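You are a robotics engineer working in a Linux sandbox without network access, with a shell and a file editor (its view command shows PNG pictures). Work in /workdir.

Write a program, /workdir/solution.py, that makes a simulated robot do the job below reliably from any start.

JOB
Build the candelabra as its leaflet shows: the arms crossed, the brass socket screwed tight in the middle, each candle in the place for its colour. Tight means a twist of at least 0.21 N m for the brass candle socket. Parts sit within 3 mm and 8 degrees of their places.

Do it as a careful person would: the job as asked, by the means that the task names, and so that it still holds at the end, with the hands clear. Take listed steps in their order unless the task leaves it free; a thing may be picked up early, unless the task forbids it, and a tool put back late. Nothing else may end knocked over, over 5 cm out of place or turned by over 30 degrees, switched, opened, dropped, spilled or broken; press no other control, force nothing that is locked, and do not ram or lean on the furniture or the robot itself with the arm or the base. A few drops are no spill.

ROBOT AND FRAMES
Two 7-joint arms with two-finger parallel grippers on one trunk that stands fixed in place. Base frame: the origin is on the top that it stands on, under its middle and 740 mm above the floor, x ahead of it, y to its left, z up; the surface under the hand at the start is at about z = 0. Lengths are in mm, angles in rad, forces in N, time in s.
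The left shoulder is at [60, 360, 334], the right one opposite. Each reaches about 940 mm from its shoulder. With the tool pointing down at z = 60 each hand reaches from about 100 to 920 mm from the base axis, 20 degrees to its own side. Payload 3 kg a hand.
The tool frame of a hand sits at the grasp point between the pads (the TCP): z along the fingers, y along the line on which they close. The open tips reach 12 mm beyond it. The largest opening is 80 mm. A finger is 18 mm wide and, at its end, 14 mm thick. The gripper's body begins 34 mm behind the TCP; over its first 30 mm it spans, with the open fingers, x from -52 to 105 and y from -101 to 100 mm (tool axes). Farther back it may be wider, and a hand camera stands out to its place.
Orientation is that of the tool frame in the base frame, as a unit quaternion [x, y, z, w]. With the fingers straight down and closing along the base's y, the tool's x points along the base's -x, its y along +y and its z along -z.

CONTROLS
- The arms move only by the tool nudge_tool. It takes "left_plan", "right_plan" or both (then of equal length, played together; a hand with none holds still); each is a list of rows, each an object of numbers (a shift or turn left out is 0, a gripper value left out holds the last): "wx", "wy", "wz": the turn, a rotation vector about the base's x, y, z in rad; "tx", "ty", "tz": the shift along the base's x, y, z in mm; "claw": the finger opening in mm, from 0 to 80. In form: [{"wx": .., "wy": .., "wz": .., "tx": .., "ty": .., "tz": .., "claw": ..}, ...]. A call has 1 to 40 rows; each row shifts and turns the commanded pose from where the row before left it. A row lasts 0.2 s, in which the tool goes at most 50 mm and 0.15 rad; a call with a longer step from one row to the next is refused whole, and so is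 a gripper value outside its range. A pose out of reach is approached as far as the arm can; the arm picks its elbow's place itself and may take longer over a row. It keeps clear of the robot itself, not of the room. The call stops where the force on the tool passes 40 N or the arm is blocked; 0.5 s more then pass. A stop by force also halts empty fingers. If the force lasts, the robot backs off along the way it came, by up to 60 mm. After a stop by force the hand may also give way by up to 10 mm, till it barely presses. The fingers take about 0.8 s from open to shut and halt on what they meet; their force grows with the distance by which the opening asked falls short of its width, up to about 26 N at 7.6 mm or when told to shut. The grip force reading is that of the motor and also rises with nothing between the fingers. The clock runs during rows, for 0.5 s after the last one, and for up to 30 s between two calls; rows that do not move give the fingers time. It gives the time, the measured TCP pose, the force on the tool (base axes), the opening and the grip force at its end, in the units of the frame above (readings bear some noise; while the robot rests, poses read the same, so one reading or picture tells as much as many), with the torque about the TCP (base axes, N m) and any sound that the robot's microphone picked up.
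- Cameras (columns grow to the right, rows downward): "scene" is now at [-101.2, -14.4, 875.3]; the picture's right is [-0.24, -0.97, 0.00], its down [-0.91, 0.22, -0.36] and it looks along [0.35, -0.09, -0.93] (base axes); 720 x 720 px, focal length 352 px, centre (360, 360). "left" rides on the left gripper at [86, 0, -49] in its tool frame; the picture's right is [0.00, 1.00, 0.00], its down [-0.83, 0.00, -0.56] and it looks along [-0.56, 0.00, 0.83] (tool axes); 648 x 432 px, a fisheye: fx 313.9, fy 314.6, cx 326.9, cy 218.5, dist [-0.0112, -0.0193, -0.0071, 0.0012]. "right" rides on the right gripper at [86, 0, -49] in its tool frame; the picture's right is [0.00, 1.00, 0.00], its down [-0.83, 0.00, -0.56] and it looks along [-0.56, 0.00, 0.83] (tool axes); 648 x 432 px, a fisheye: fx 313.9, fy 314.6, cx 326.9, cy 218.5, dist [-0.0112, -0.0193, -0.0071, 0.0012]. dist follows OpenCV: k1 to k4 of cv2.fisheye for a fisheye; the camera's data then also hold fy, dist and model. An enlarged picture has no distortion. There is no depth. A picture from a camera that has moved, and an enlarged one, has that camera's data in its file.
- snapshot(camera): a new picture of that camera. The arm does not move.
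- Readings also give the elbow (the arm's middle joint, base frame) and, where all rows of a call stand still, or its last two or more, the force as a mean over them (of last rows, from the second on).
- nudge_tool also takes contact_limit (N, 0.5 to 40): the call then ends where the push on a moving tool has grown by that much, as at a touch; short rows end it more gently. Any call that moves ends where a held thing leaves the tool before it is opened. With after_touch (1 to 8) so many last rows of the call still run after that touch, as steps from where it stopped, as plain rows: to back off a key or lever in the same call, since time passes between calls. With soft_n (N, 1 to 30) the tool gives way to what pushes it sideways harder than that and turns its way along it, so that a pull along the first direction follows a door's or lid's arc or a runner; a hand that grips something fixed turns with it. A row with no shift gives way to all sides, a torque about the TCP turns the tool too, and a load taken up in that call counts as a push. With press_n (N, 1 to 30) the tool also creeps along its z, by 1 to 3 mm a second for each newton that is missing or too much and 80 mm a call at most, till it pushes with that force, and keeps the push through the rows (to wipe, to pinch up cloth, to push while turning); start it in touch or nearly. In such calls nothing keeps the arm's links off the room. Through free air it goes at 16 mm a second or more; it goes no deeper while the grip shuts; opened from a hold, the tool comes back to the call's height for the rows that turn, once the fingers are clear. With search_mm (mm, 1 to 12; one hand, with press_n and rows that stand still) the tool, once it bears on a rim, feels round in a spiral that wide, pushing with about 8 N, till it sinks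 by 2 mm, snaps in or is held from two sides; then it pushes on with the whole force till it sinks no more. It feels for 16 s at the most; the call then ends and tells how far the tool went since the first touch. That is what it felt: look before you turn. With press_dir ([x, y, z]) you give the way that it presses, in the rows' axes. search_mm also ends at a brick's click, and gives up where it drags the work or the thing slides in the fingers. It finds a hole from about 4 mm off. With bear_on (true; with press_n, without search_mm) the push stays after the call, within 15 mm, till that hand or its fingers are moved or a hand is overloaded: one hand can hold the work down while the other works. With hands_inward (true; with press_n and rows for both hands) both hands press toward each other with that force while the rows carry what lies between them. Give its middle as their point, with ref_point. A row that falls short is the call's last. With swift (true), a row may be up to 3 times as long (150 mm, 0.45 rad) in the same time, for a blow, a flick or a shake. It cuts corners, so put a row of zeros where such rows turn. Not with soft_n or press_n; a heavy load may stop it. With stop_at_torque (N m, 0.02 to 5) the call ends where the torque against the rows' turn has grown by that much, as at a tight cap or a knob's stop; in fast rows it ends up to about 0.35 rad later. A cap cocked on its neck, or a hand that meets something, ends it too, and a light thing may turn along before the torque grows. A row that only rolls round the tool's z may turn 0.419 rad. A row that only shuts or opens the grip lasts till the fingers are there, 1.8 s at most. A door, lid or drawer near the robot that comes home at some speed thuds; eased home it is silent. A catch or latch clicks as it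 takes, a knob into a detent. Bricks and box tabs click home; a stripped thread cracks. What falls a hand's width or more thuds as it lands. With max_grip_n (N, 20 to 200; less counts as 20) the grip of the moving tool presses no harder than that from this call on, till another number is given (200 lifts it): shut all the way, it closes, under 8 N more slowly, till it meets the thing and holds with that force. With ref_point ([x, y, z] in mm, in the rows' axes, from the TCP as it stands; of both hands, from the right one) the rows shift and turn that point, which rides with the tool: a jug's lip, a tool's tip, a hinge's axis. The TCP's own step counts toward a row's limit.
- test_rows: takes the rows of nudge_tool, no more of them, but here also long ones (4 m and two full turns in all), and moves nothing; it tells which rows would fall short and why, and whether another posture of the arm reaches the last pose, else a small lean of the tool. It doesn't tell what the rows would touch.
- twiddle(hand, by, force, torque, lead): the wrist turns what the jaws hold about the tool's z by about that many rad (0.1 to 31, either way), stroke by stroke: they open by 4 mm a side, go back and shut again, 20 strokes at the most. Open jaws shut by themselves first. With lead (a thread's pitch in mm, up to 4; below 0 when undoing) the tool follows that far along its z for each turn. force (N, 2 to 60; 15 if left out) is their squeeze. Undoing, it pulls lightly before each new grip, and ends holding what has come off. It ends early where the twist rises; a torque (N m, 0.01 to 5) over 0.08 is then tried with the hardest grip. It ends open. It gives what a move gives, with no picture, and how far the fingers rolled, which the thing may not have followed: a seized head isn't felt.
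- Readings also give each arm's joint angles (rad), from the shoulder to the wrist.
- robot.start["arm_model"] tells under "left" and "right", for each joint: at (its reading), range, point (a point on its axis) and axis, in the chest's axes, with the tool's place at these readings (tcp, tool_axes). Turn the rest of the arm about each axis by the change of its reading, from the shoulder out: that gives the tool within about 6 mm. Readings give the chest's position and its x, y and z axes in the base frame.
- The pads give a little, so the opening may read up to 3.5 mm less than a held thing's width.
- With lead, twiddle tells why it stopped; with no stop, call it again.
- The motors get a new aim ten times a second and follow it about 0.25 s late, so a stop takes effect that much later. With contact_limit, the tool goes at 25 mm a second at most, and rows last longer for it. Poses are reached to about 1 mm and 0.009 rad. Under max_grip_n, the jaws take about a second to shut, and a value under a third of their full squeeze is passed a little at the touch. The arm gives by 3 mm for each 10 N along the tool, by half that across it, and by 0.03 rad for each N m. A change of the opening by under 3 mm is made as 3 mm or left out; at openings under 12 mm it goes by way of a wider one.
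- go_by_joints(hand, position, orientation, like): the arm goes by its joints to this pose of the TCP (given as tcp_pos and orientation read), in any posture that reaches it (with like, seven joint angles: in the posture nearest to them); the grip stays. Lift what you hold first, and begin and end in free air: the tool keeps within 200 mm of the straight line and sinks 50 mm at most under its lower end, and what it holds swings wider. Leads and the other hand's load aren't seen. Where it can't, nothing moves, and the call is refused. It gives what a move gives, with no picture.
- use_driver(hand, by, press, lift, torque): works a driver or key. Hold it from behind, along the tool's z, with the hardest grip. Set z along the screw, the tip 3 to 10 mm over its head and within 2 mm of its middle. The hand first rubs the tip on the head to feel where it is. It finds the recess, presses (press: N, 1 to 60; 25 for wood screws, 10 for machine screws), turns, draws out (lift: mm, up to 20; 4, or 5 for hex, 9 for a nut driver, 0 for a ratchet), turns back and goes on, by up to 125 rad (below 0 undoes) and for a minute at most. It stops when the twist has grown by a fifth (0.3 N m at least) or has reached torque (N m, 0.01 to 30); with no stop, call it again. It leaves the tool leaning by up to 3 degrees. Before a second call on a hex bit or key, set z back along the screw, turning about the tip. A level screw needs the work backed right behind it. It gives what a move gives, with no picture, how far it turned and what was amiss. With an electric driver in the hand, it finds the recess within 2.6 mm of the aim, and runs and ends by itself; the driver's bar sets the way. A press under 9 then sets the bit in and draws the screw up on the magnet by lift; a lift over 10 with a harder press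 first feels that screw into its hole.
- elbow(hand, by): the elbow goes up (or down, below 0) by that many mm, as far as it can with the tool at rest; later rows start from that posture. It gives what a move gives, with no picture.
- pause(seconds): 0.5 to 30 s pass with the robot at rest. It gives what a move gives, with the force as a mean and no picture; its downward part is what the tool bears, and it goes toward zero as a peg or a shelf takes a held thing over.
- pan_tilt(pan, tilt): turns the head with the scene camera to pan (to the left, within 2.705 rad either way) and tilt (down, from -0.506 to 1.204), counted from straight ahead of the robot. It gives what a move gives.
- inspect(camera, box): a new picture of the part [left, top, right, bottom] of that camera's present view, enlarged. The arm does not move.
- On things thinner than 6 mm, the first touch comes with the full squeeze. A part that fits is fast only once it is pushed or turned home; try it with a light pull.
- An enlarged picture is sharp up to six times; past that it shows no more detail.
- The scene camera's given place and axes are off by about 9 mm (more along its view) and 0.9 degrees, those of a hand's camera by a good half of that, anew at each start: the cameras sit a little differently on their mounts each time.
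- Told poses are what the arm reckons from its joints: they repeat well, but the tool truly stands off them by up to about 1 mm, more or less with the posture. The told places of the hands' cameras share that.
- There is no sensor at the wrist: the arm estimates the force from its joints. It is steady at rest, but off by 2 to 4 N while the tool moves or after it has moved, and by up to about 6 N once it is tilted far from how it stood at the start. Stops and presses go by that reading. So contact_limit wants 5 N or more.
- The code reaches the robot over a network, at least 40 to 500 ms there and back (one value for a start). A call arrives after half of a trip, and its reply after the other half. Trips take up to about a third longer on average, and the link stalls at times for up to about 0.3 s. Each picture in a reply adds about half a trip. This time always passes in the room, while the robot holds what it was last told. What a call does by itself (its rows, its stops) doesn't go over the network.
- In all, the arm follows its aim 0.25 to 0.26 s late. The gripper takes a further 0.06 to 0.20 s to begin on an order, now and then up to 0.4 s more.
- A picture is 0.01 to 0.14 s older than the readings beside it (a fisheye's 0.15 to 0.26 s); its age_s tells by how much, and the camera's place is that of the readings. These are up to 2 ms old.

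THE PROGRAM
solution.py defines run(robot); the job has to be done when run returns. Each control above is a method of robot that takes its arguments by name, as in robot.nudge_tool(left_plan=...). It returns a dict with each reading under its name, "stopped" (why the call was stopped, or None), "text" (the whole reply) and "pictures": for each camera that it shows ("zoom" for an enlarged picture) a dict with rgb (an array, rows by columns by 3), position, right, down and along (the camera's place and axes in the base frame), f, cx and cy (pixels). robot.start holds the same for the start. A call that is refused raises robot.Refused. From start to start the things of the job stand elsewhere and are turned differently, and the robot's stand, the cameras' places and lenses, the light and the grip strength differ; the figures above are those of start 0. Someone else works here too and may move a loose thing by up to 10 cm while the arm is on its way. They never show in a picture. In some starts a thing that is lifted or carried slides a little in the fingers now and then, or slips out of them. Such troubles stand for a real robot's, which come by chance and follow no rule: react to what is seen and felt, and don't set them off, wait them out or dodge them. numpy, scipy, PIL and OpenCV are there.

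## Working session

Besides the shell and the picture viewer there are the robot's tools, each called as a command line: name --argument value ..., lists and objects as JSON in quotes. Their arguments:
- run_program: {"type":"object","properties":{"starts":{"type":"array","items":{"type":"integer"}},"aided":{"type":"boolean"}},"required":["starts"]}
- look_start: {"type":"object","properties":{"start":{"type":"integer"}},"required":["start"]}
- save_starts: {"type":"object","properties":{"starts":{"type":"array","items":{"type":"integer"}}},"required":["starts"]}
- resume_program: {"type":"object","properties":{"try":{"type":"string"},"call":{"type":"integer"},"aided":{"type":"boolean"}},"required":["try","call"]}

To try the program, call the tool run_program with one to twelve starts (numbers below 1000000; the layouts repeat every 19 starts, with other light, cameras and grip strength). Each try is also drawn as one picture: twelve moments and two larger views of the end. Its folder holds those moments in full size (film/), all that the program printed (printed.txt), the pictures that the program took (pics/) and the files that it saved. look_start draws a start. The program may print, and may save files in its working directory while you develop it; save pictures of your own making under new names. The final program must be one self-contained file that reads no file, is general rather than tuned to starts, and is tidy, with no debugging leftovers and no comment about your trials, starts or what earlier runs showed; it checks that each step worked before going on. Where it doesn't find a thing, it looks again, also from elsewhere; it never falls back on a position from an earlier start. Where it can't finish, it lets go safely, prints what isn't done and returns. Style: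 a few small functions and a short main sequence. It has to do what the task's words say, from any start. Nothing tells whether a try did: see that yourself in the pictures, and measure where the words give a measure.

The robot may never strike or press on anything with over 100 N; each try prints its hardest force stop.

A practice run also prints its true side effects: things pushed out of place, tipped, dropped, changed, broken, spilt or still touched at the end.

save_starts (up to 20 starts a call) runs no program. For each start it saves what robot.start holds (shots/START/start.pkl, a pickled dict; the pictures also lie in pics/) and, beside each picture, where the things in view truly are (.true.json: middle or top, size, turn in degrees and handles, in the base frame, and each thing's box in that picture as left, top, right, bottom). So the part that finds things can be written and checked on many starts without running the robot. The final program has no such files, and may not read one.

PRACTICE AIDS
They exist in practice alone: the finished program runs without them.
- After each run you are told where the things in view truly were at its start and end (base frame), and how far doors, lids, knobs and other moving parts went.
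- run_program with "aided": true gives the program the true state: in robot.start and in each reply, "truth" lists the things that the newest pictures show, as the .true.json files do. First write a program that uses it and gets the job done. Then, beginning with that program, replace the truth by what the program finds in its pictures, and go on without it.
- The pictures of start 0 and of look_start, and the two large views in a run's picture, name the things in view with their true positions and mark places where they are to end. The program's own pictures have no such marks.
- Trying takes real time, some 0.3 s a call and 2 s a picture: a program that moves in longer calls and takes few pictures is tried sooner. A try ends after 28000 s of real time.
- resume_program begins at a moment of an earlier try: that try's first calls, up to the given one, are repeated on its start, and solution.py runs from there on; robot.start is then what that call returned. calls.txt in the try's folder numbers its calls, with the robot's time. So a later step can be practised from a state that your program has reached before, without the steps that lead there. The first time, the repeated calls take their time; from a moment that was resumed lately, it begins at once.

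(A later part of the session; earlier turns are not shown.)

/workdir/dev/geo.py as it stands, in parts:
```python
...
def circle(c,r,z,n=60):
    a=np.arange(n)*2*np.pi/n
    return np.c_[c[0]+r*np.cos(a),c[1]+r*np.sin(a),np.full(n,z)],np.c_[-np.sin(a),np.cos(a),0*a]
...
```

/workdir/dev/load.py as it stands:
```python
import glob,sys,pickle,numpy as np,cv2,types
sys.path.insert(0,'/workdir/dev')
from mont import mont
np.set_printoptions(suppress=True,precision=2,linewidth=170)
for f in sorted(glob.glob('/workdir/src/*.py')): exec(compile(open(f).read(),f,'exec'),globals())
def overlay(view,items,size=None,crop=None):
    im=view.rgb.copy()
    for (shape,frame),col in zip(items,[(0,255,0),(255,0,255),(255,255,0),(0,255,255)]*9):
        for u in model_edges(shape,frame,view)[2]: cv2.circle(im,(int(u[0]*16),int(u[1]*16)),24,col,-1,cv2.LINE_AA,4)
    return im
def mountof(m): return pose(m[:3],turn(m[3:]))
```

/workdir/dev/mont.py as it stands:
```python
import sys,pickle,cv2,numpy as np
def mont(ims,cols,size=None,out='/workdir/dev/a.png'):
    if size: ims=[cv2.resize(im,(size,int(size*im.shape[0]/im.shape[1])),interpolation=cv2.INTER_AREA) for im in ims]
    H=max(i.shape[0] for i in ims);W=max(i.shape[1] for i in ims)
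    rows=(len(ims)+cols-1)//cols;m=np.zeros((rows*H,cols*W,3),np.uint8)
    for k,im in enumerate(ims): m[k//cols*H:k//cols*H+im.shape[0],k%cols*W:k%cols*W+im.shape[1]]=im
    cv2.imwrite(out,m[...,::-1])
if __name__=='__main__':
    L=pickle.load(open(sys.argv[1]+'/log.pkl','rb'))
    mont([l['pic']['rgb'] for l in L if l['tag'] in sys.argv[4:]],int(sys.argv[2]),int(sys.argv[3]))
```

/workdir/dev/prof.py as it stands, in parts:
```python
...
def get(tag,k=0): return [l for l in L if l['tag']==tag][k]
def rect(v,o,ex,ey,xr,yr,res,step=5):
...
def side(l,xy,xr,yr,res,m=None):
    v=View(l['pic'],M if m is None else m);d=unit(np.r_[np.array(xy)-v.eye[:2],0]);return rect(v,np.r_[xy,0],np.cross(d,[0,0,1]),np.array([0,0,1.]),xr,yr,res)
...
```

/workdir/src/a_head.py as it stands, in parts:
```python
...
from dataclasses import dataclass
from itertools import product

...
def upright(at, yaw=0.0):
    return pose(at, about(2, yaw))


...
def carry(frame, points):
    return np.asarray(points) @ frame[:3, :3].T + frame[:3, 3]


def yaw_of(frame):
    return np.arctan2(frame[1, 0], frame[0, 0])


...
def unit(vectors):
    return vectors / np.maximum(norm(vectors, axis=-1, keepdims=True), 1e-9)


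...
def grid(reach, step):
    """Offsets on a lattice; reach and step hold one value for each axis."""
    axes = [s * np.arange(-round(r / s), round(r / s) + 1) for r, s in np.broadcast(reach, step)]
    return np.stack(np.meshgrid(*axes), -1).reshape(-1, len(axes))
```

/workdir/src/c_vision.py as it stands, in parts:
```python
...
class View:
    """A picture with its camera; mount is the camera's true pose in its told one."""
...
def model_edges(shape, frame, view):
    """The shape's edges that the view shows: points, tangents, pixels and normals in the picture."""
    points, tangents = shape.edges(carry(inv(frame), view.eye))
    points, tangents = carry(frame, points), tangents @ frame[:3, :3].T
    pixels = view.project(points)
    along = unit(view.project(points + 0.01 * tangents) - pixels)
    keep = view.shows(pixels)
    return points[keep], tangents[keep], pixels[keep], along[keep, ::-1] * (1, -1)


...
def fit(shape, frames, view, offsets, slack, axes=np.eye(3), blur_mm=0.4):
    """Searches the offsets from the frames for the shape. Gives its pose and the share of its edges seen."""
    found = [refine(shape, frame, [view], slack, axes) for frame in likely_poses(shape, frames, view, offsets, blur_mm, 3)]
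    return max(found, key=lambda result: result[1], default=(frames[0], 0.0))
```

View /workdir/dev/a.png

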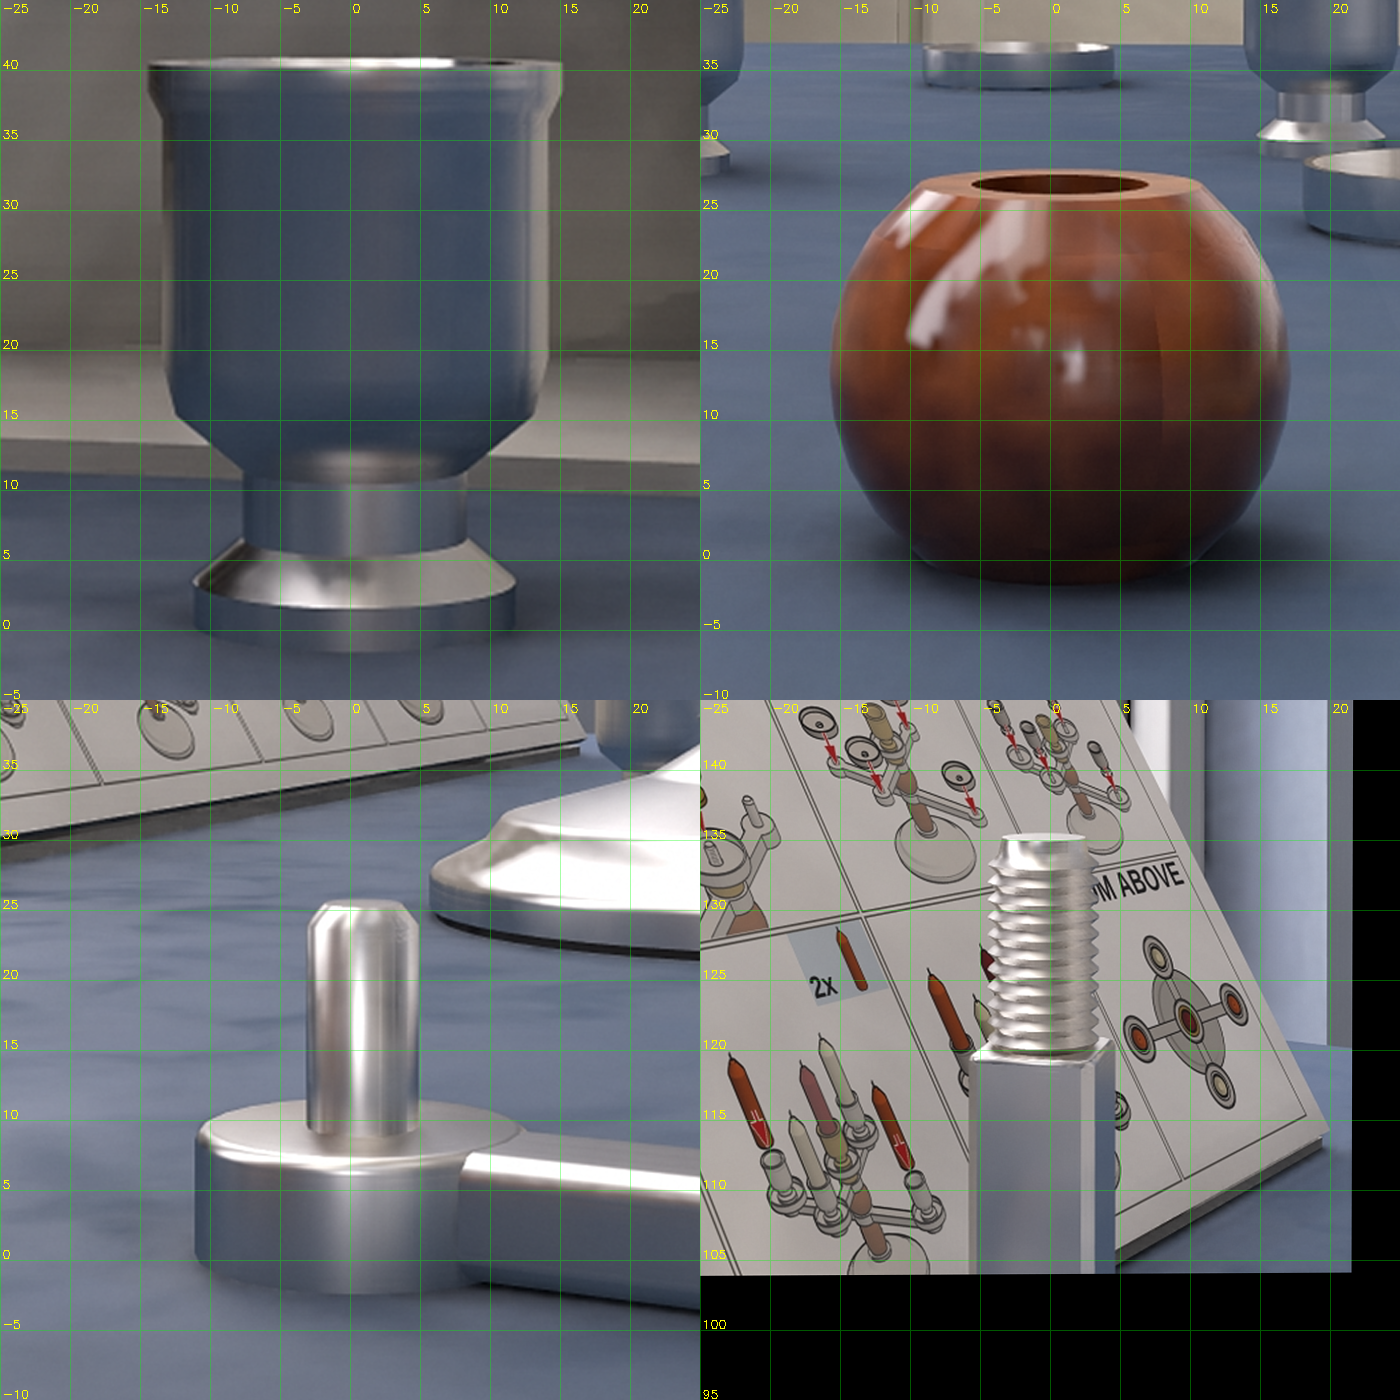

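```bash
cd /workdir/dev; cat > prof2.py <<'E'
from prof import *
I=np.eye(4)
ex,ey=np.array([1.,0,0]),np.array([0,1.,0])
a=np.radians(-128);ax=np.array([np.cos(a),np.sin(a),0]);ay=np.array([-np.sin(a),np.cos(a),0])
ims=[side(get('s_foot'),(365,-228),(-60,10),(-15,55),1/10),side(get('s_lbead'),(294,277),(-25,25),(-10,40),1/14,I),
 rect(View(get('brass')['pic'],M),(366,350,14),ex,ey,(-35,35),(-35,35),.1),side(get('s_candle'),(440,58),(-60,60),(-10,110),1/5.83,I)]
mont(ims,2)
mont([rect(View(get('sarm')['pic'],M),(567,180,9),ax,ay,(-90,90),(-20,20),1/8),rect(View(get('rack')['pic'],M),(452,149,26),unit(np.array([18,136,0.])),unit(np.array([-136,18,0.])),(-135,135),(-45,45),1/5.33)],1,out='b.png')
E
python3 prof2.py
```

```text
(no output)
```

View /workdir/dev/a.png

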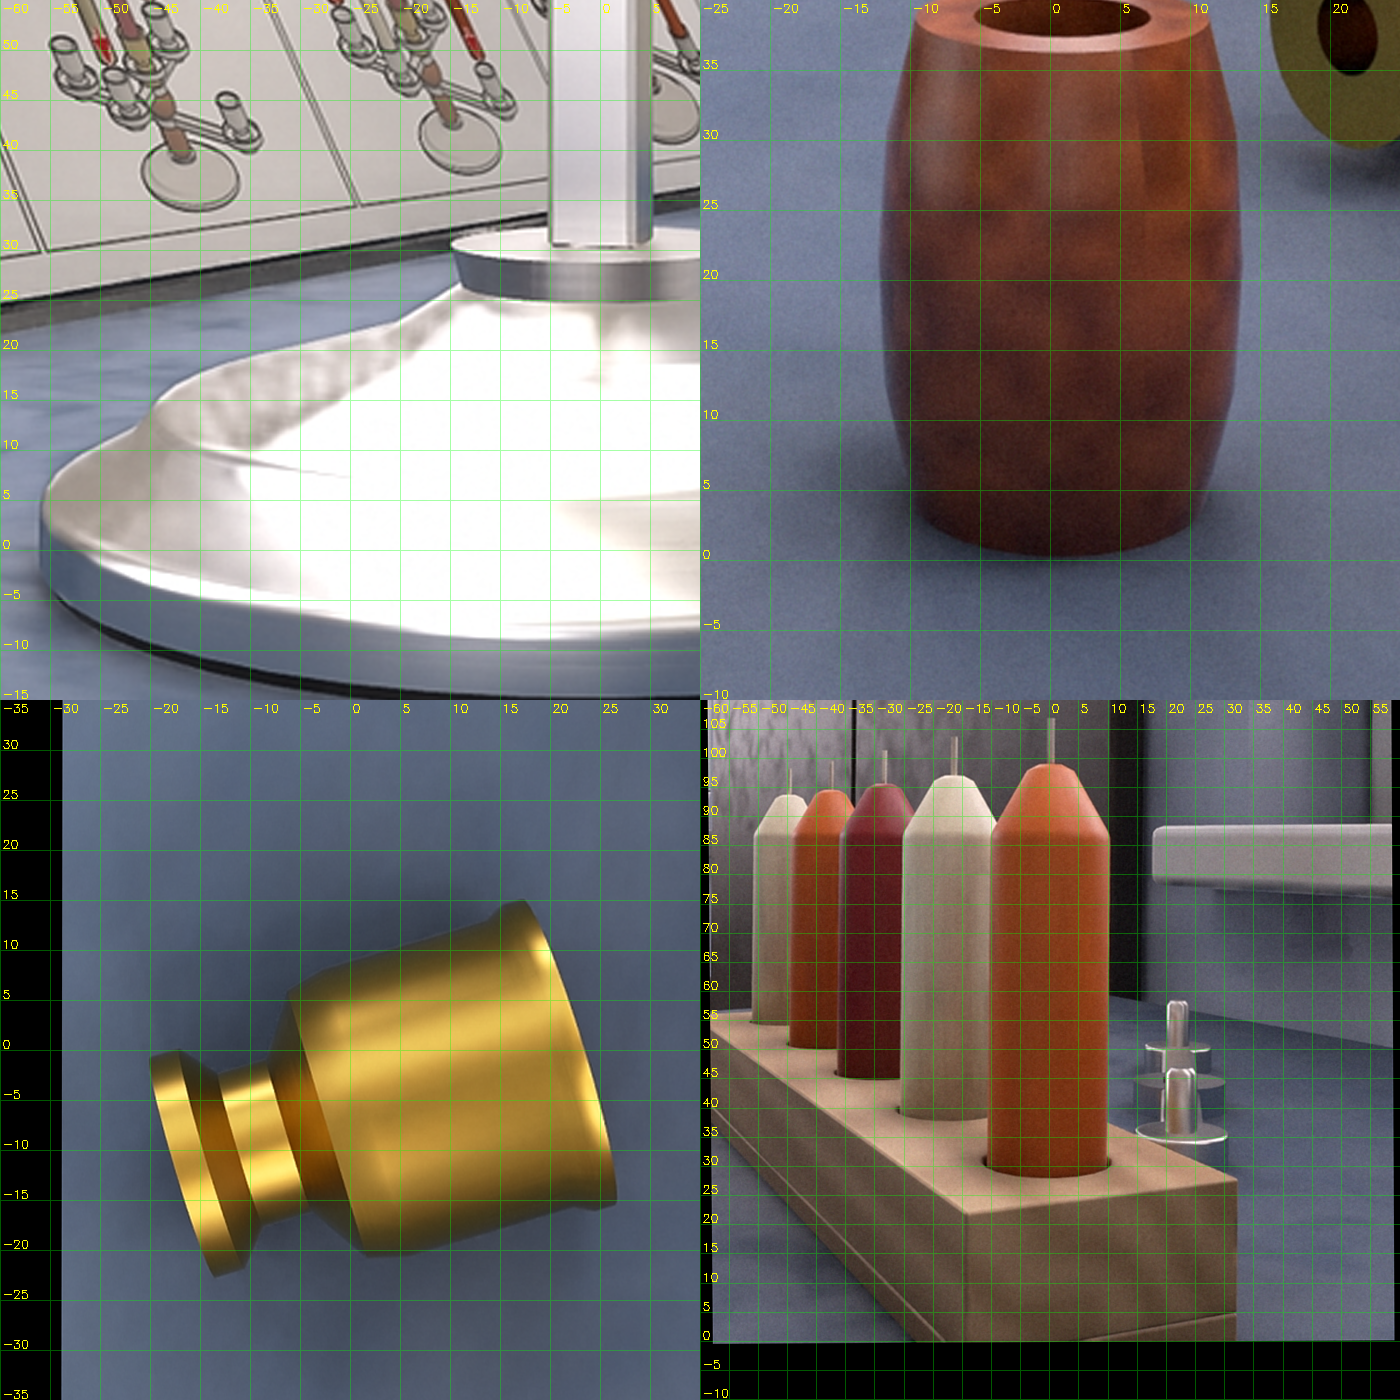

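View /workdir/dev/b.png

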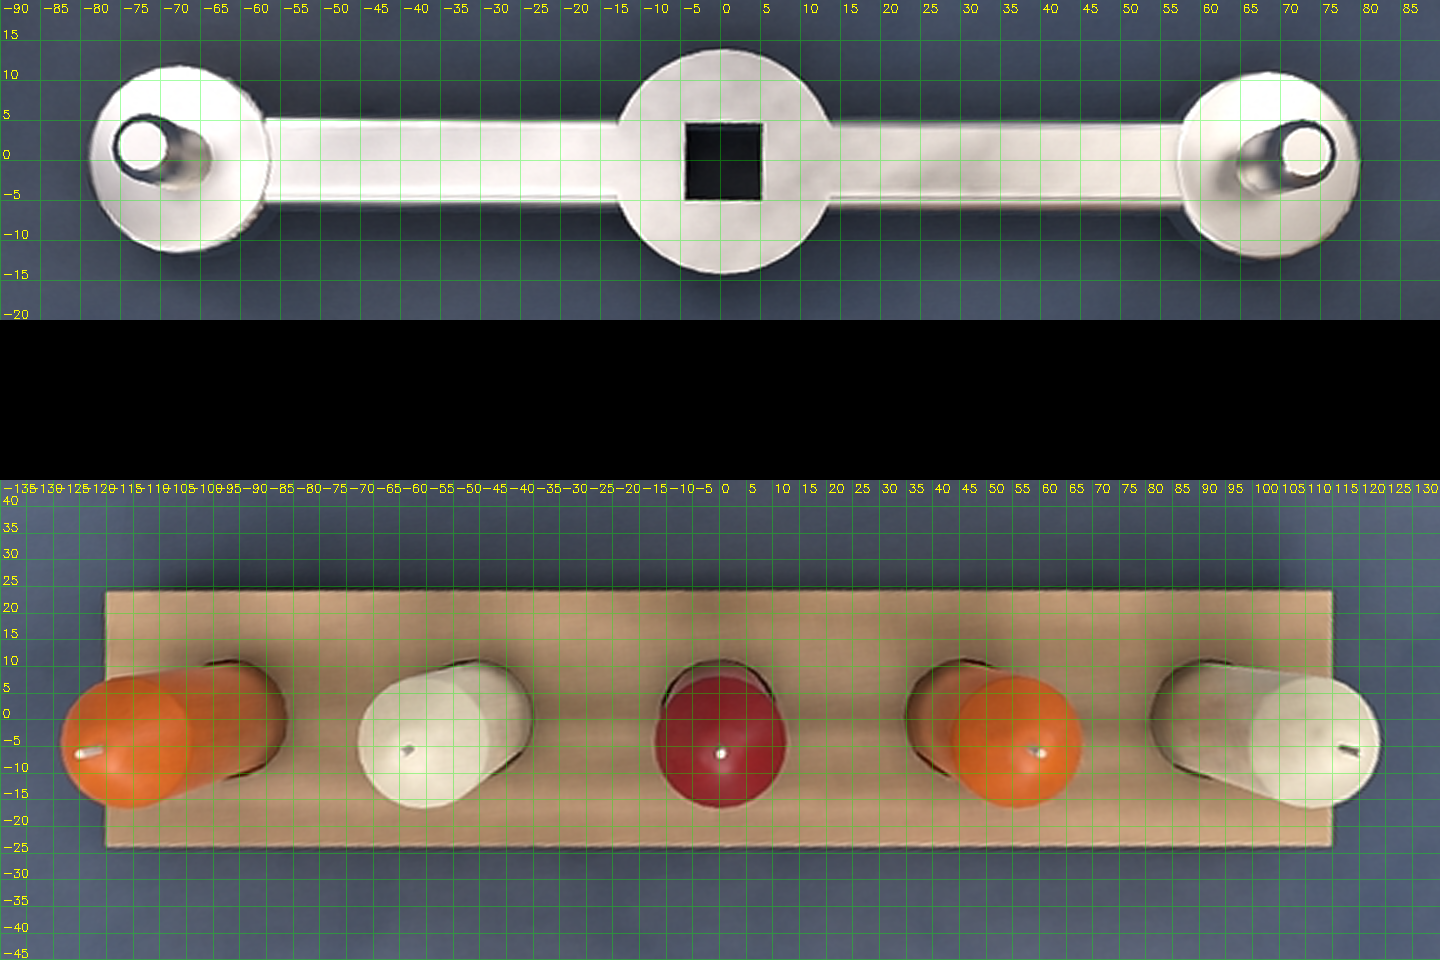

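```bash
cd /workdir; python3 dev/mont.py runs/005_start0 2 648 hand; python3 -c "
import pickle,numpy as np
for l in pickle.load(open('runs/005_start0/log.pkl','rb')):
  if l['tag']=='hand': print(l['tag'],l['hand'],l['X'],np.round(l['pic']['position']),np.round(l['pic']['along'],2),round(l['pic']['f']),l['r']['left_tcp_pos'],l['r']['left_orientation'],l['r']['right_tcp_pos'],l['r']['right_orientation'])
"; cat solution.py
```

```text
hand left None [400. 289. 107.] [ 0.   -1.    0.01] 314 [400.3, 200.5, 150.0] [0.623, 0.625, -0.334, 0.331] [400.8, -99.9, 199.8] [0.001, 1.0, -0.002, -0.001]
hand left None [400. 289. 107.] [ 0.   -1.    0.01] 314 [400.1, 200.2, 150.1] [0.623, 0.625, -0.334, 0.331] [399.2, -100.4, 199.9] [0.708, -0.706, -0.001, 0.001]
hand left None [400. 289. 107.] [ 0.   -1.    0.01] 314 [400.1, 200.2, 150.1] [0.623, 0.625, -0.334, 0.331] [399.3, -100.2, 200.4] [0.708, -0.706, -0.001, 0.001]
hand right None [ 400. -185.  250.] [-0.    0.56 -0.83] 314 [400.1, 200.2, 150.1] [0.623, 0.625, -0.334, 0.331] [399.3, -100.2, 200.4] [0.708, -0.706, -0.001, 0.001]
import sys; sys.path.insert(0,'/workdir/dev')
from ex import *
np.set_printoptions(suppress=True,precision=2,linewidth=200)
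def side(e,hand,name,X,half,h,dist=190,z=85):
    R=ori(h,.98);d=np.array([np.cos(h),np.sin(h),0])
    p=np.array([X[0],X[1],z])-d*(dist-89)
    p0=e.pose(hand)[0]; e.go(hand,[p0[0],p0[1],max(p0[2],230)])
    if e.joints(hand,[p[0],p[1],230],R) is None: return
    e.go(hand,p,R,hold=3);e.zoom(hand,X,half,name)
def top(e,hand,name,X,half,h,back,z):
    R=ori(h);d=np.array([np.cos(h),np.sin(h),0]);p=np.array([X[0],X[1],z])-d*back
    e.joints(hand,p,R);e.go(hand,p,R,hold=3);e.zoom(hand,X,half,name)
def run(robot):
    e=Ex(robot)
    e.go('right',[592,-301,400]); e.joints('right',[300,-660,300],ori(-.8))
    for h,b,z in((-1.35,0,60),(-1.35,-60,100),(-1.35,0,220),(-1.35,80,120),(-2.8,0,80),(0.1,0,80),(-2.8,-60,160),(0.1,60,160)):
        top(e,'left','pan',[179,-148,5],32,h,b,z)
    side(e,'left','s_pan',[179,-148,5],30,-1.7)
    side(e,'left','s_rbead',[251,-154,13],25,-1.5)
    side(e,'left','s_foot',[365,-228,40],75,-1.0,240)
    e.zoom('left',[365,-228,100],20,'s_stem')
    side(e,'left','s_stem',[365,-228,122],20,-1.0,130,185)
    side(e,'left','s_end',[353,-10.5,12],20,-1.2)
    side(e,'left','s_sock',[576,-143,20],28,-1.3,260)
    e.zoom('left',[514,-45,6],20,'s_collar')
    e.go('left',e.pose('left')[0]+[0,0,150])
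    for h,b,z in((-.8,-70,120),(-.8,0,90),(.4,0,110)): top(e,'left','sock',[576,-143,30],30,h,b,z)
    e.go('left',e.pose('left')[0]+[0,0,100])
    top(e,'left','brass',[366,350,15],35,0,-80,200)
    top(e,'left','sarm',[567,180,10],90,-.6,-60,200)
    top(e,'left','rack',[452,149,40],140,0,-60,300)
    e.joints('left',[300,660,300],ori(.8))
    e.joints('right',[350,-50,300],ori(1.))
    side(e,'right','s_lbead',[294,277,17],25,1.2)
    e.zoom('right',[366,350,15],30,'s_brass')
    side(e,'right','s_candle',[440,58,60],55,1.0,220,130)
    e.save()
```

View /workdir/dev/a.png

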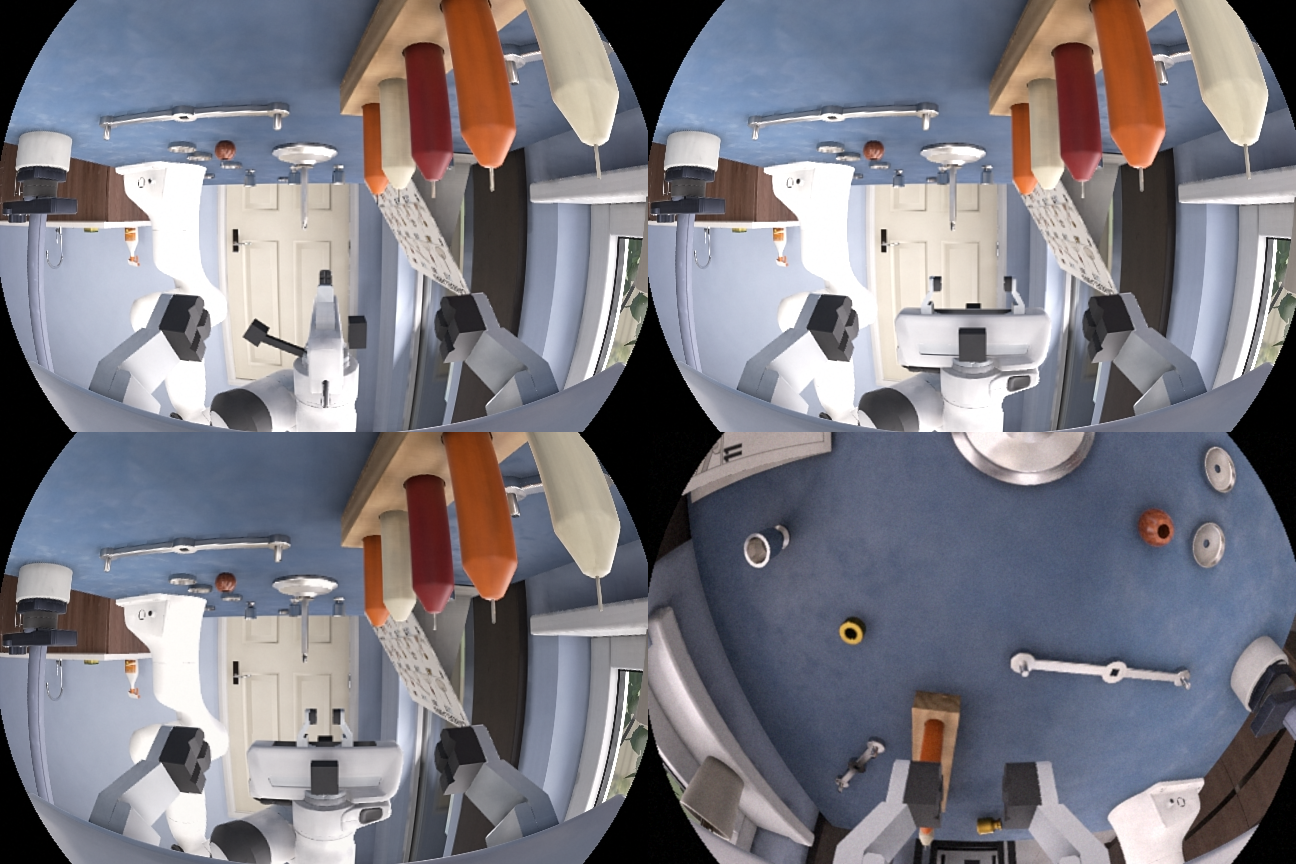

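```bash
cd /workdir/dev; cat > prof3.py <<'E'
from prof import *
H=[l for l in pickle.load(open('/workdir/runs/005_start0/log.pkl','rb')) if l['tag']=='hand']
ex,ez=np.array([1.,0,0]),np.array([0,0,1.])
ims=[rect(View(H[k]['pic'],M),H[k]['r']['right_tcp_pos'],ex,ez,(-150,150),(-30,200),1/2.6,20) for k in (0,1,2)]
mont(ims,2)
v=View(get('brass')['pic'],M);a=np.arctan2(11,38.8);ax=np.array([np.cos(a),np.sin(a),0]);ay=np.cross(ez,ax)
mont([rect(v,(366-16.8,350-11.5,15),ay,ax,(-25,25),(-5,45),1/14)],1,out='b.png')
E
python3 prof3.py
```

```text
(no output)
```

View /workdir/dev/a.png

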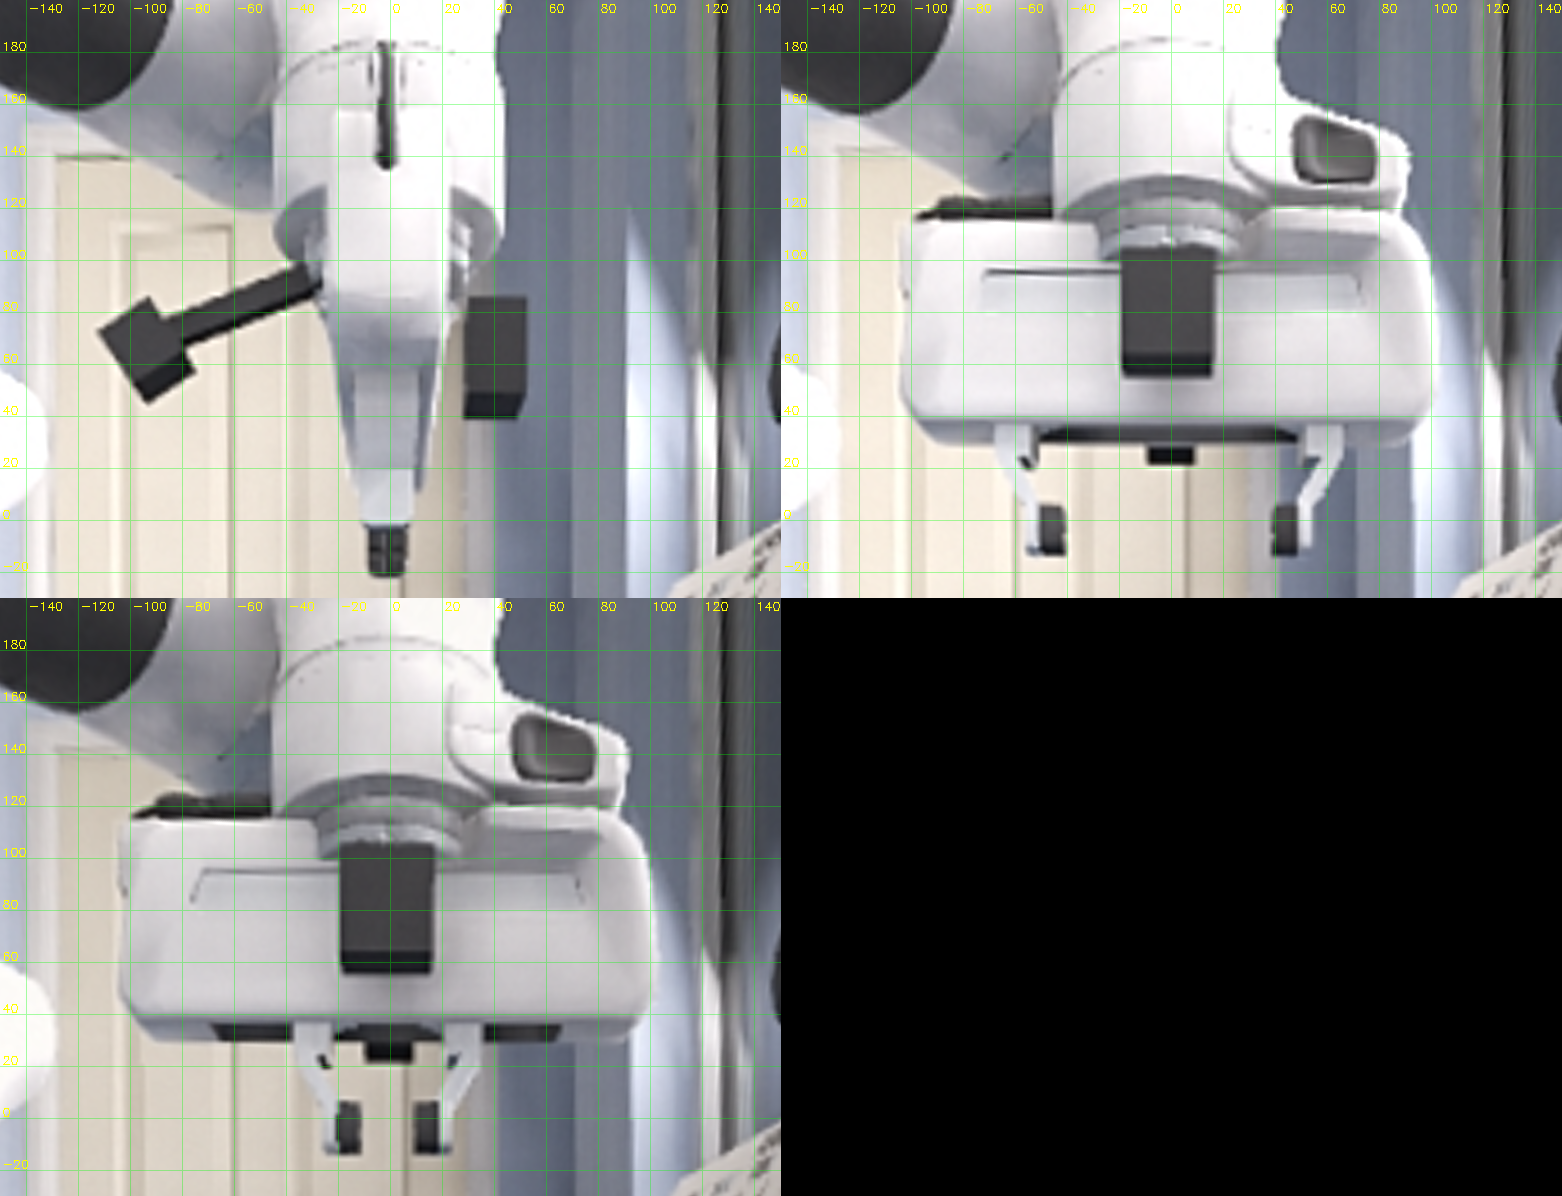

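View /workdir/dev/b.png

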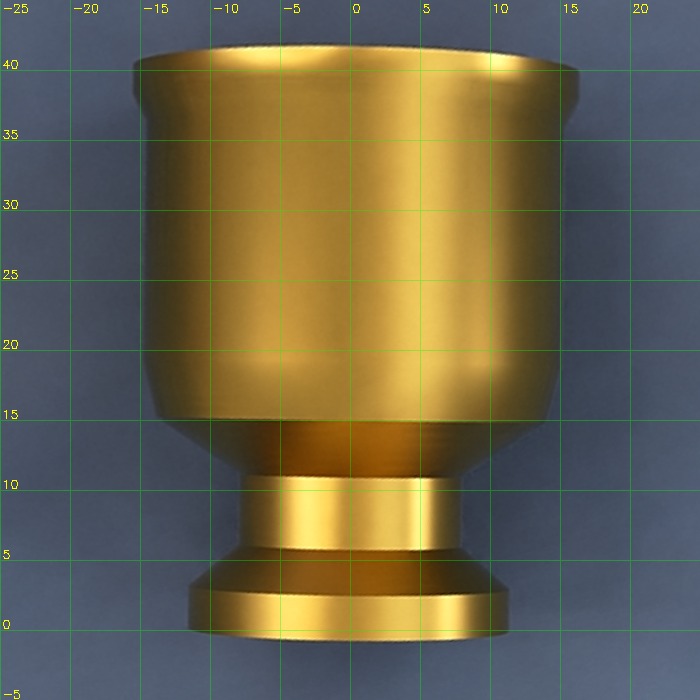

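```bash
cd /workdir; cat > src/b_shapes.py <<'E'
# ---------------------------------------------------------------- shapes of the parts

def ring(radius, z):
    """Points and tangents of a level circle."""
    angle = np.linspace(0, 2 * np.pi, int(np.clip(4 * radius, 24, 60)), endpoint=False)
    c, s = np.cos(angle), np.sin(angle)
    return np.c_[radius * c, radius * s, z + 0 * c], np.c_[-s, c, 0 * c]


def line(start, end):
    count = int(np.clip(norm(end - start), 8, 30))
    return np.linspace(start, end, count + 2)[1:-1], np.tile(unit(end - start), (count, 1))


def joined(edges):
    return tuple(map(np.vstack, zip(*edges)))


class Turned:
    """A round solid. Outside and bore are profiles of (radius, height); rims are its sharp circles."""

    def __init__(self, outside, rims, bore=((0, 0),)):
        self.outside, self.bore = np.array(outside, float).T, np.array(bore, float).T
        self.rims = joined([ring(*rim) for rim in rims])

    def holds(self, points):
        radius, z = norm(points[..., :2], axis=-1), points[..., 2]
        outer = np.interp(z, *self.outside[::-1], left=0, right=0)
        return (radius < outer - 0.15) & (radius > np.interp(z, *self.bore[::-1]) - 0.01)

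    def edges(self, eye):
        """The rims, and the outline where the lines of sight graze the solid."""
        z = np.linspace(*self.outside[1, [0, -1]], 26)[1:-1]
        below, radius, above = (np.interp(z + dz, *self.outside[::-1]) for dz in (-0.01, 0, 0.01))
        slope = (above - below) / 0.02
        cosine = (radius + slope * (eye[2] - z)) / max(norm(eye[:2]), 1e-6)
        z, radius, slope, cosine = (np.tile(v[abs(cosine) < 1], 2) for v in (z, radius, slope, cosine))
        angle = np.arctan2(eye[1], eye[0]) + np.arccos(cosine) * np.repeat([1, -1], len(z) // 2)
        points = np.c_[radius * np.cos(angle), radius * np.sin(angle), z]
        tangents = unit(np.cross(np.c_[np.cos(angle), np.sin(angle), -slope], eye - points))
        return joined([self.rims, (points, tangents)])


class Block:
    """A box that stands on the z axis."""

    def __init__(self, length, width, bottom, top):
        self.low, self.high = np.array([-length / 2, -width / 2, bottom]), np.array([length / 2, width / 2, top])
        corners = np.array(list(product(*zip(self.low, self.high))))
        self.lines = joined([line(a, b) for a, b in combinations(corners, 2) if np.count_nonzero(a - b) == 1])

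    def holds(self, points):
        return ((points > self.low + 0.05) & (points < self.high - 0.05)).all(-1)

    def edges(self, eye):
        return self.lines


class Compound:
    """Solids in a row, each given with its place along x."""

    def __init__(self, *pieces):
        self.pieces = [(solid, np.array([x, 0, 0])) for solid, x in pieces]

    def holds(self, points):
        return np.any([solid.holds(points - at) for solid, at in self.pieces], 0)

    def edges(self, eye):
        found = [(solid.edges(eye - at), at) for solid, at in self.pieces]
        return joined([(points + at, tangents) for (points, tangents), at in found])


def socket_shape(cup, mouth):
    return Turned([(11.5, 0), (11.5, 3), (8, 6), (8, 11), (cup - 0.9, 15), (cup, 19), (cup, 36.3), (cup + 1, 38.5), (cup + 1, 40)],
                  [(11.5, 0), (11.5, 3), (8, 6), (4.2, 0), (cup + 1, 40), (mouth, 40)],
                  [(4.2, 0), (4.2, 14), (0, 14.1), (0, 18), (mouth - 1, 18.1), (mouth - 1, 38), (mouth, 40)])


def bead_shape(face, belly, height):
    z = np.linspace(0, height, 13)
    radius = np.sqrt(belly ** 2 - (belly ** 2 - face ** 2) * (2 * z / height - 1) ** 2)
    return Turned(np.c_[radius, z], product((face, 6.4), (0, height)), [(6.4, 0)])


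def arm_shape(reach):
    hub = Turned([(14, 0), (14, 9)], [(14, 9)])
    end = Turned([(12, 0), (12, 8.3), (11.3, 9), (4, 9.01), (4, 23.3), (2.8, 25)], [(11.5, 8.8), (2.8, 25)])
    return Compound((hub, 0), (Block(9.8, 9.8, 5, 9), 0), (Block(2 * reach, 10.6, 0, 8.5), 0), (end, reach), (end, -reach))


BASE = Turned([(55, 0), (55, 5), (46, 11), (44, 14), (20, 22), (14, 26), (15, 30)], [(55, 0), (55, 4.7), (15, 30)])
THREAD = Turned([(3.6, 120), (3.6, 133), (3, 134.5)], [(3, 134.5)])
STEM = Compound((Block(9, 9, 30, 120), 0), (THREAD, 0))
TAPER = Turned([(10.5, 0), (10.5, 78), (4, 89), (0.6, 90), (0.6, 98)], [(10.5, 0), (10.5, 78)])
DISH = Turned([(23, 0), (23, 9)], [(23, 9), (21.6, 9), (4.5, 3)], [(4.5, 0), (4.5, 3), (21.6, 3.5), (21.6, 9)])
RING = Turned([(12, 0), (12, 11.5), (11.5, 12)], [(12, 0), (11.5, 12), (6.85, 12)], [(6.4, 11.5), (6.85, 12)])
E
python3 - <<'E'
import re
p='/workdir/src/a_head.py';s=open(p).read();s=s.replace('from itertools import product','from itertools import combinations, product');open(p,'w').write(s)
p='/workdir/src/c_vision.py';s=open(p).read()
s=s.replace('''    points, tangents = shape.edges(carry(inv(frame), view.eye))
    points, tangents = carry(frame, points), tangents @ frame[:3, :3].T
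''','''    eye = carry(inv(frame), view.eye)
    points, tangents = shape.edges(eye)
    hidden = shape.holds(points[:, None] + np.geomspace(0.6, 90, 24)[:, None] * unit(eye - points)[:, None]).any(1)
    points, tangents = carry(frame, points[~hidden]), tangents[~hidden] @ frame[:3, :3].T
''');open(p,'w').write(s)
E
cd dev; cat > t1.py <<'E'
from load import *
import time
M=np.load('mL0.npy');L=pickle.load(open('/workdir/runs/007_start0/log.pkl','rb'))+pickle.load(open('/workdir/runs/004_start0/log.pkl','rb'))
print([(l['tag'],l['hand']) for l in L])
r=np.radians
FOOT=Compound((BASE,0),(STEM,0))
S=dict(sock=(socket_shape(13.75,11.85),(576,-143),0),s_sock=(socket_shape(13.75,11.85),(576,-143),0),sarm=(arm_shape(68),(567,180),r(-128)),lbead=(bead_shape(10.6,13,34),(294,277),0),
 rbead=(bead_shape(10.2,16.5,26),(251,-154),0),larm_hub=(arm_shape(100),(254,0),r(-6)),larm_end=(arm_shape(100),(254,0),r(-6)),collar=(RING,(514,-45),0),stem=(FOOT,(365,-228),r(-72)),foot=(FOOT,(365,-228),r(-72)),s_stem=(FOOT,(365,-228),r(-72)))
ims=[]
for l in L:
    if l['tag'] in S and l['hand']=='left':
        sh,xy,yaw=S[l['tag']];v=View(l['pic'],M);t=time.time()
        T,s=fit(sh,[upright((*xy,0),yaw)],v,grid((3,3,0),.5),[3,3,3,0,0,.03 if yaw else 0])
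        print(l['tag'],T[:3,3],round(np.degrees(yaw_of(T)),1),round(s,2),round(time.time()-t,2),v.eye);ims.append(overlay(v,[(sh,T)]))
mont(ims[:20],5,400)
E
python3 t1.py
```

```text
[('pan', 'left'), ('pan', 'left'), ('pan', 'left'), ('pan', 'left'), ('pan', 'left'), ('pan', 'left'), ('pan', 'left'), ('pan', 'left'), ('s_pan', 'left'), ('s_rbead', 'left'), ('s_foot', 'left'), ('s_stem', 'left'), ('s_stem', 'left'), ('s_end', 'left'), ('s_sock', 'left'), ('s_collar', 'left'), ('sock', 'left'), ('sock', 'left'), ('sock', 'left'), ('brass', 'left'), ('sarm', 'left'), ('rack', 'left'), ('s_lbead', 'right'), ('s_brass', 'right'), ('s_candle', 'right'), ('lbead', 'left'), ('lbead', 'left'), ('lbead', 'left'), ('lbead', 'left'), ('lbead_full', 'left'), ('brass', 'left'), ('brass', 'left'), ('brass', 'left'), ('brass', 'left'), ('brass_full', 'left'), ('larm_hub', 'left'), ('larm_hub', 'left'), ('larm_hub', 'left'), ('larm_hub', 'left'), ('larm_hub_full', 'left'), ('larm_end', 'left'), ('larm_end', 'left'), ('larm_end', 'left'), ('larm_end', 'left'), ('larm_end_full', 'left'), ('collar', 'left'), ('collar', 'left'), ('collar', 'left'), ('collar', 'left'), ('collar_full', 'left'), ('rbead', 'left'), ('rbead', 'left'), ('rbead', 'left'), ('rbead', 'left'), ('rbead_full', 'left'), ('pan', 'left'), ('pan', 'left'), ('pan', 'left'), ('pan', 'left'), ('pan_full', 'left'), ('stem', 'left'), ('stem', 'left'), ('stem', 'left'), ('stem', 'left'), ('stem_full', 'left'), ('foot', 'left'), ('foot', 'left'), ('foot', 'left'), ('foot', 'left'), ('foot_full', 'left'), ('candle', 'left'), ('candle', 'left'), ('candle', 'left'), ('candle', 'left'), ('candle_full', 'left')]
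s_stem [ 364.3  -226.72   -0.4 ] -73.7 0.45 0.24 [236.6  -25.35  59.7 ]
s_stem [ 366.01 -229.44    0.03] -72.8 0.38 0.14 [ 297.02 -117.13  147.89]
s_sock [ 575.73 -143.22    0.56] 0.0 0.67 0.11 [508.11 108.08  47.7 ]
sock [ 575.64 -142.61    0.47] 0.0 0.89 0.1 [ 569.18 -133.11  173.38]
sock [ 575.46 -142.46    0.49] 0.0 0.72 0.12 [520.49 -83.65 143.24]
sock [ 575.51 -142.7     0.08] 0.0 0.73 0.1 [ 500.25 -172.45  164.05]
sarm [566.63 179.79  -0.19] -128.3 0.6 0.18 [549.88 194.73 253.18]
lbead [292.76 276.71  -1.72] 0.0 0.71 0.1 [295.11 307.5  221.15]
lbead [293.83 276.51  -1.69] 0.0 0.77 0.1 [295.02 307.5  221.15]
lbead [293.93 276.55  -1.58] 0.0 0.79 0.1 [294.   308.64 221.25]
lbead [294.   276.56  -1.64] 0.0 0.81 0.1 [294.1  308.64 221.25]
larm_hub [252.85   0.09  -0.56] -6.5 0.67 0.16 [344.33  99.83 233.29]
larm_hub [253.17   0.15  -0.64] -6.5 0.67 0.17 [346.51 101.1  233.09]
larm_hub [253.36   0.13  -0.65] -6.1 0.77 0.17 [223.01  -0.78 183.63]
larm_hub [252.76  -0.73   0.35] -6.8 0.6 0.17 [103.27 -16.58 153.48]
larm_end [252.91   0.14   1.28] -6.0 0.51 0.17 [370.55  17.04 153.66]
larm_end [253.9   -1.19  -1.21] -6.2 0.58 0.17 [278.64  85.54 153.39]
larm_end [253.43   0.17  -2.05] -6.2 0.62 0.16 [323.09 -17.03 183.06]
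larm_end [252.84  -0.7    0.11] -6.1 0.64 0.17 [207.69 -52.44 153.46]
collar [513.1  -45.    -1.18] 0.0 0.8 0.11 [526.37 -16.21 153.57]
collar [514.67 -45.45  -1.1 ] 0.0 0.77 0.11 [423.39  38.21 152.9 ]
collar [514.49 -44.53  -0.59] 0.0 0.83 0.11 [486.1  -57.92 183.95]
collar [514.35 -45.04  -0.75] 0.0 0.88 0.1 [ 377.17 -111.51  152.97]
rbead [ 249.86 -153.58   -1.54] 0.0 0.85 0.1 [ 275.69 -133.38  222.49]
rbead [ 250.56 -154.47   -1.46] 0.0 0.77 0.11 [210.54 -38.92 222.77]
rbead [ 250.42 -153.61   -1.65] 0.0 0.72 0.1 [ 219.27 -152.3   263.88]
rbead [ 251.72 -153.58   -1.7 ] 0.0 0.79 0.1 [  98.98 -149.63  222.98]
stem [ 365.72 -227.92   -0.81] -75.6 0.31 0.12 [  30.78 -123.86  232.06]
stem [ 365.05 -227.35   -0.21] -70.5 0.56 0.11 [ 310.12 -119.07  223.64]
stem [ 365.66 -228.49    1.25] -73.1 0.49 0.11 [ 334.   -229.63  263.78]
stem [ 364.62 -227.24   -0.29] -73.4 0.52 0.11 [ 213.11 -241.64  223.38]
foot [ 364.97 -227.61    0.38] -68.6 0.55 0.12 [ 386.25 -204.7   223.2 ]
foot [ 365.25 -228.28   -0.84] -70.7 0.51 0.12 [ 309.18 -119.38  223.87]
foot [ 365.21 -227.63   -0.35] -72.9 0.56 0.14 [ 333.4  -229.51  262.87]
foot [ 365.43 -227.19   -2.42] -73.2 0.46 0.14 [ 213.82 -240.64  223.37]
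```

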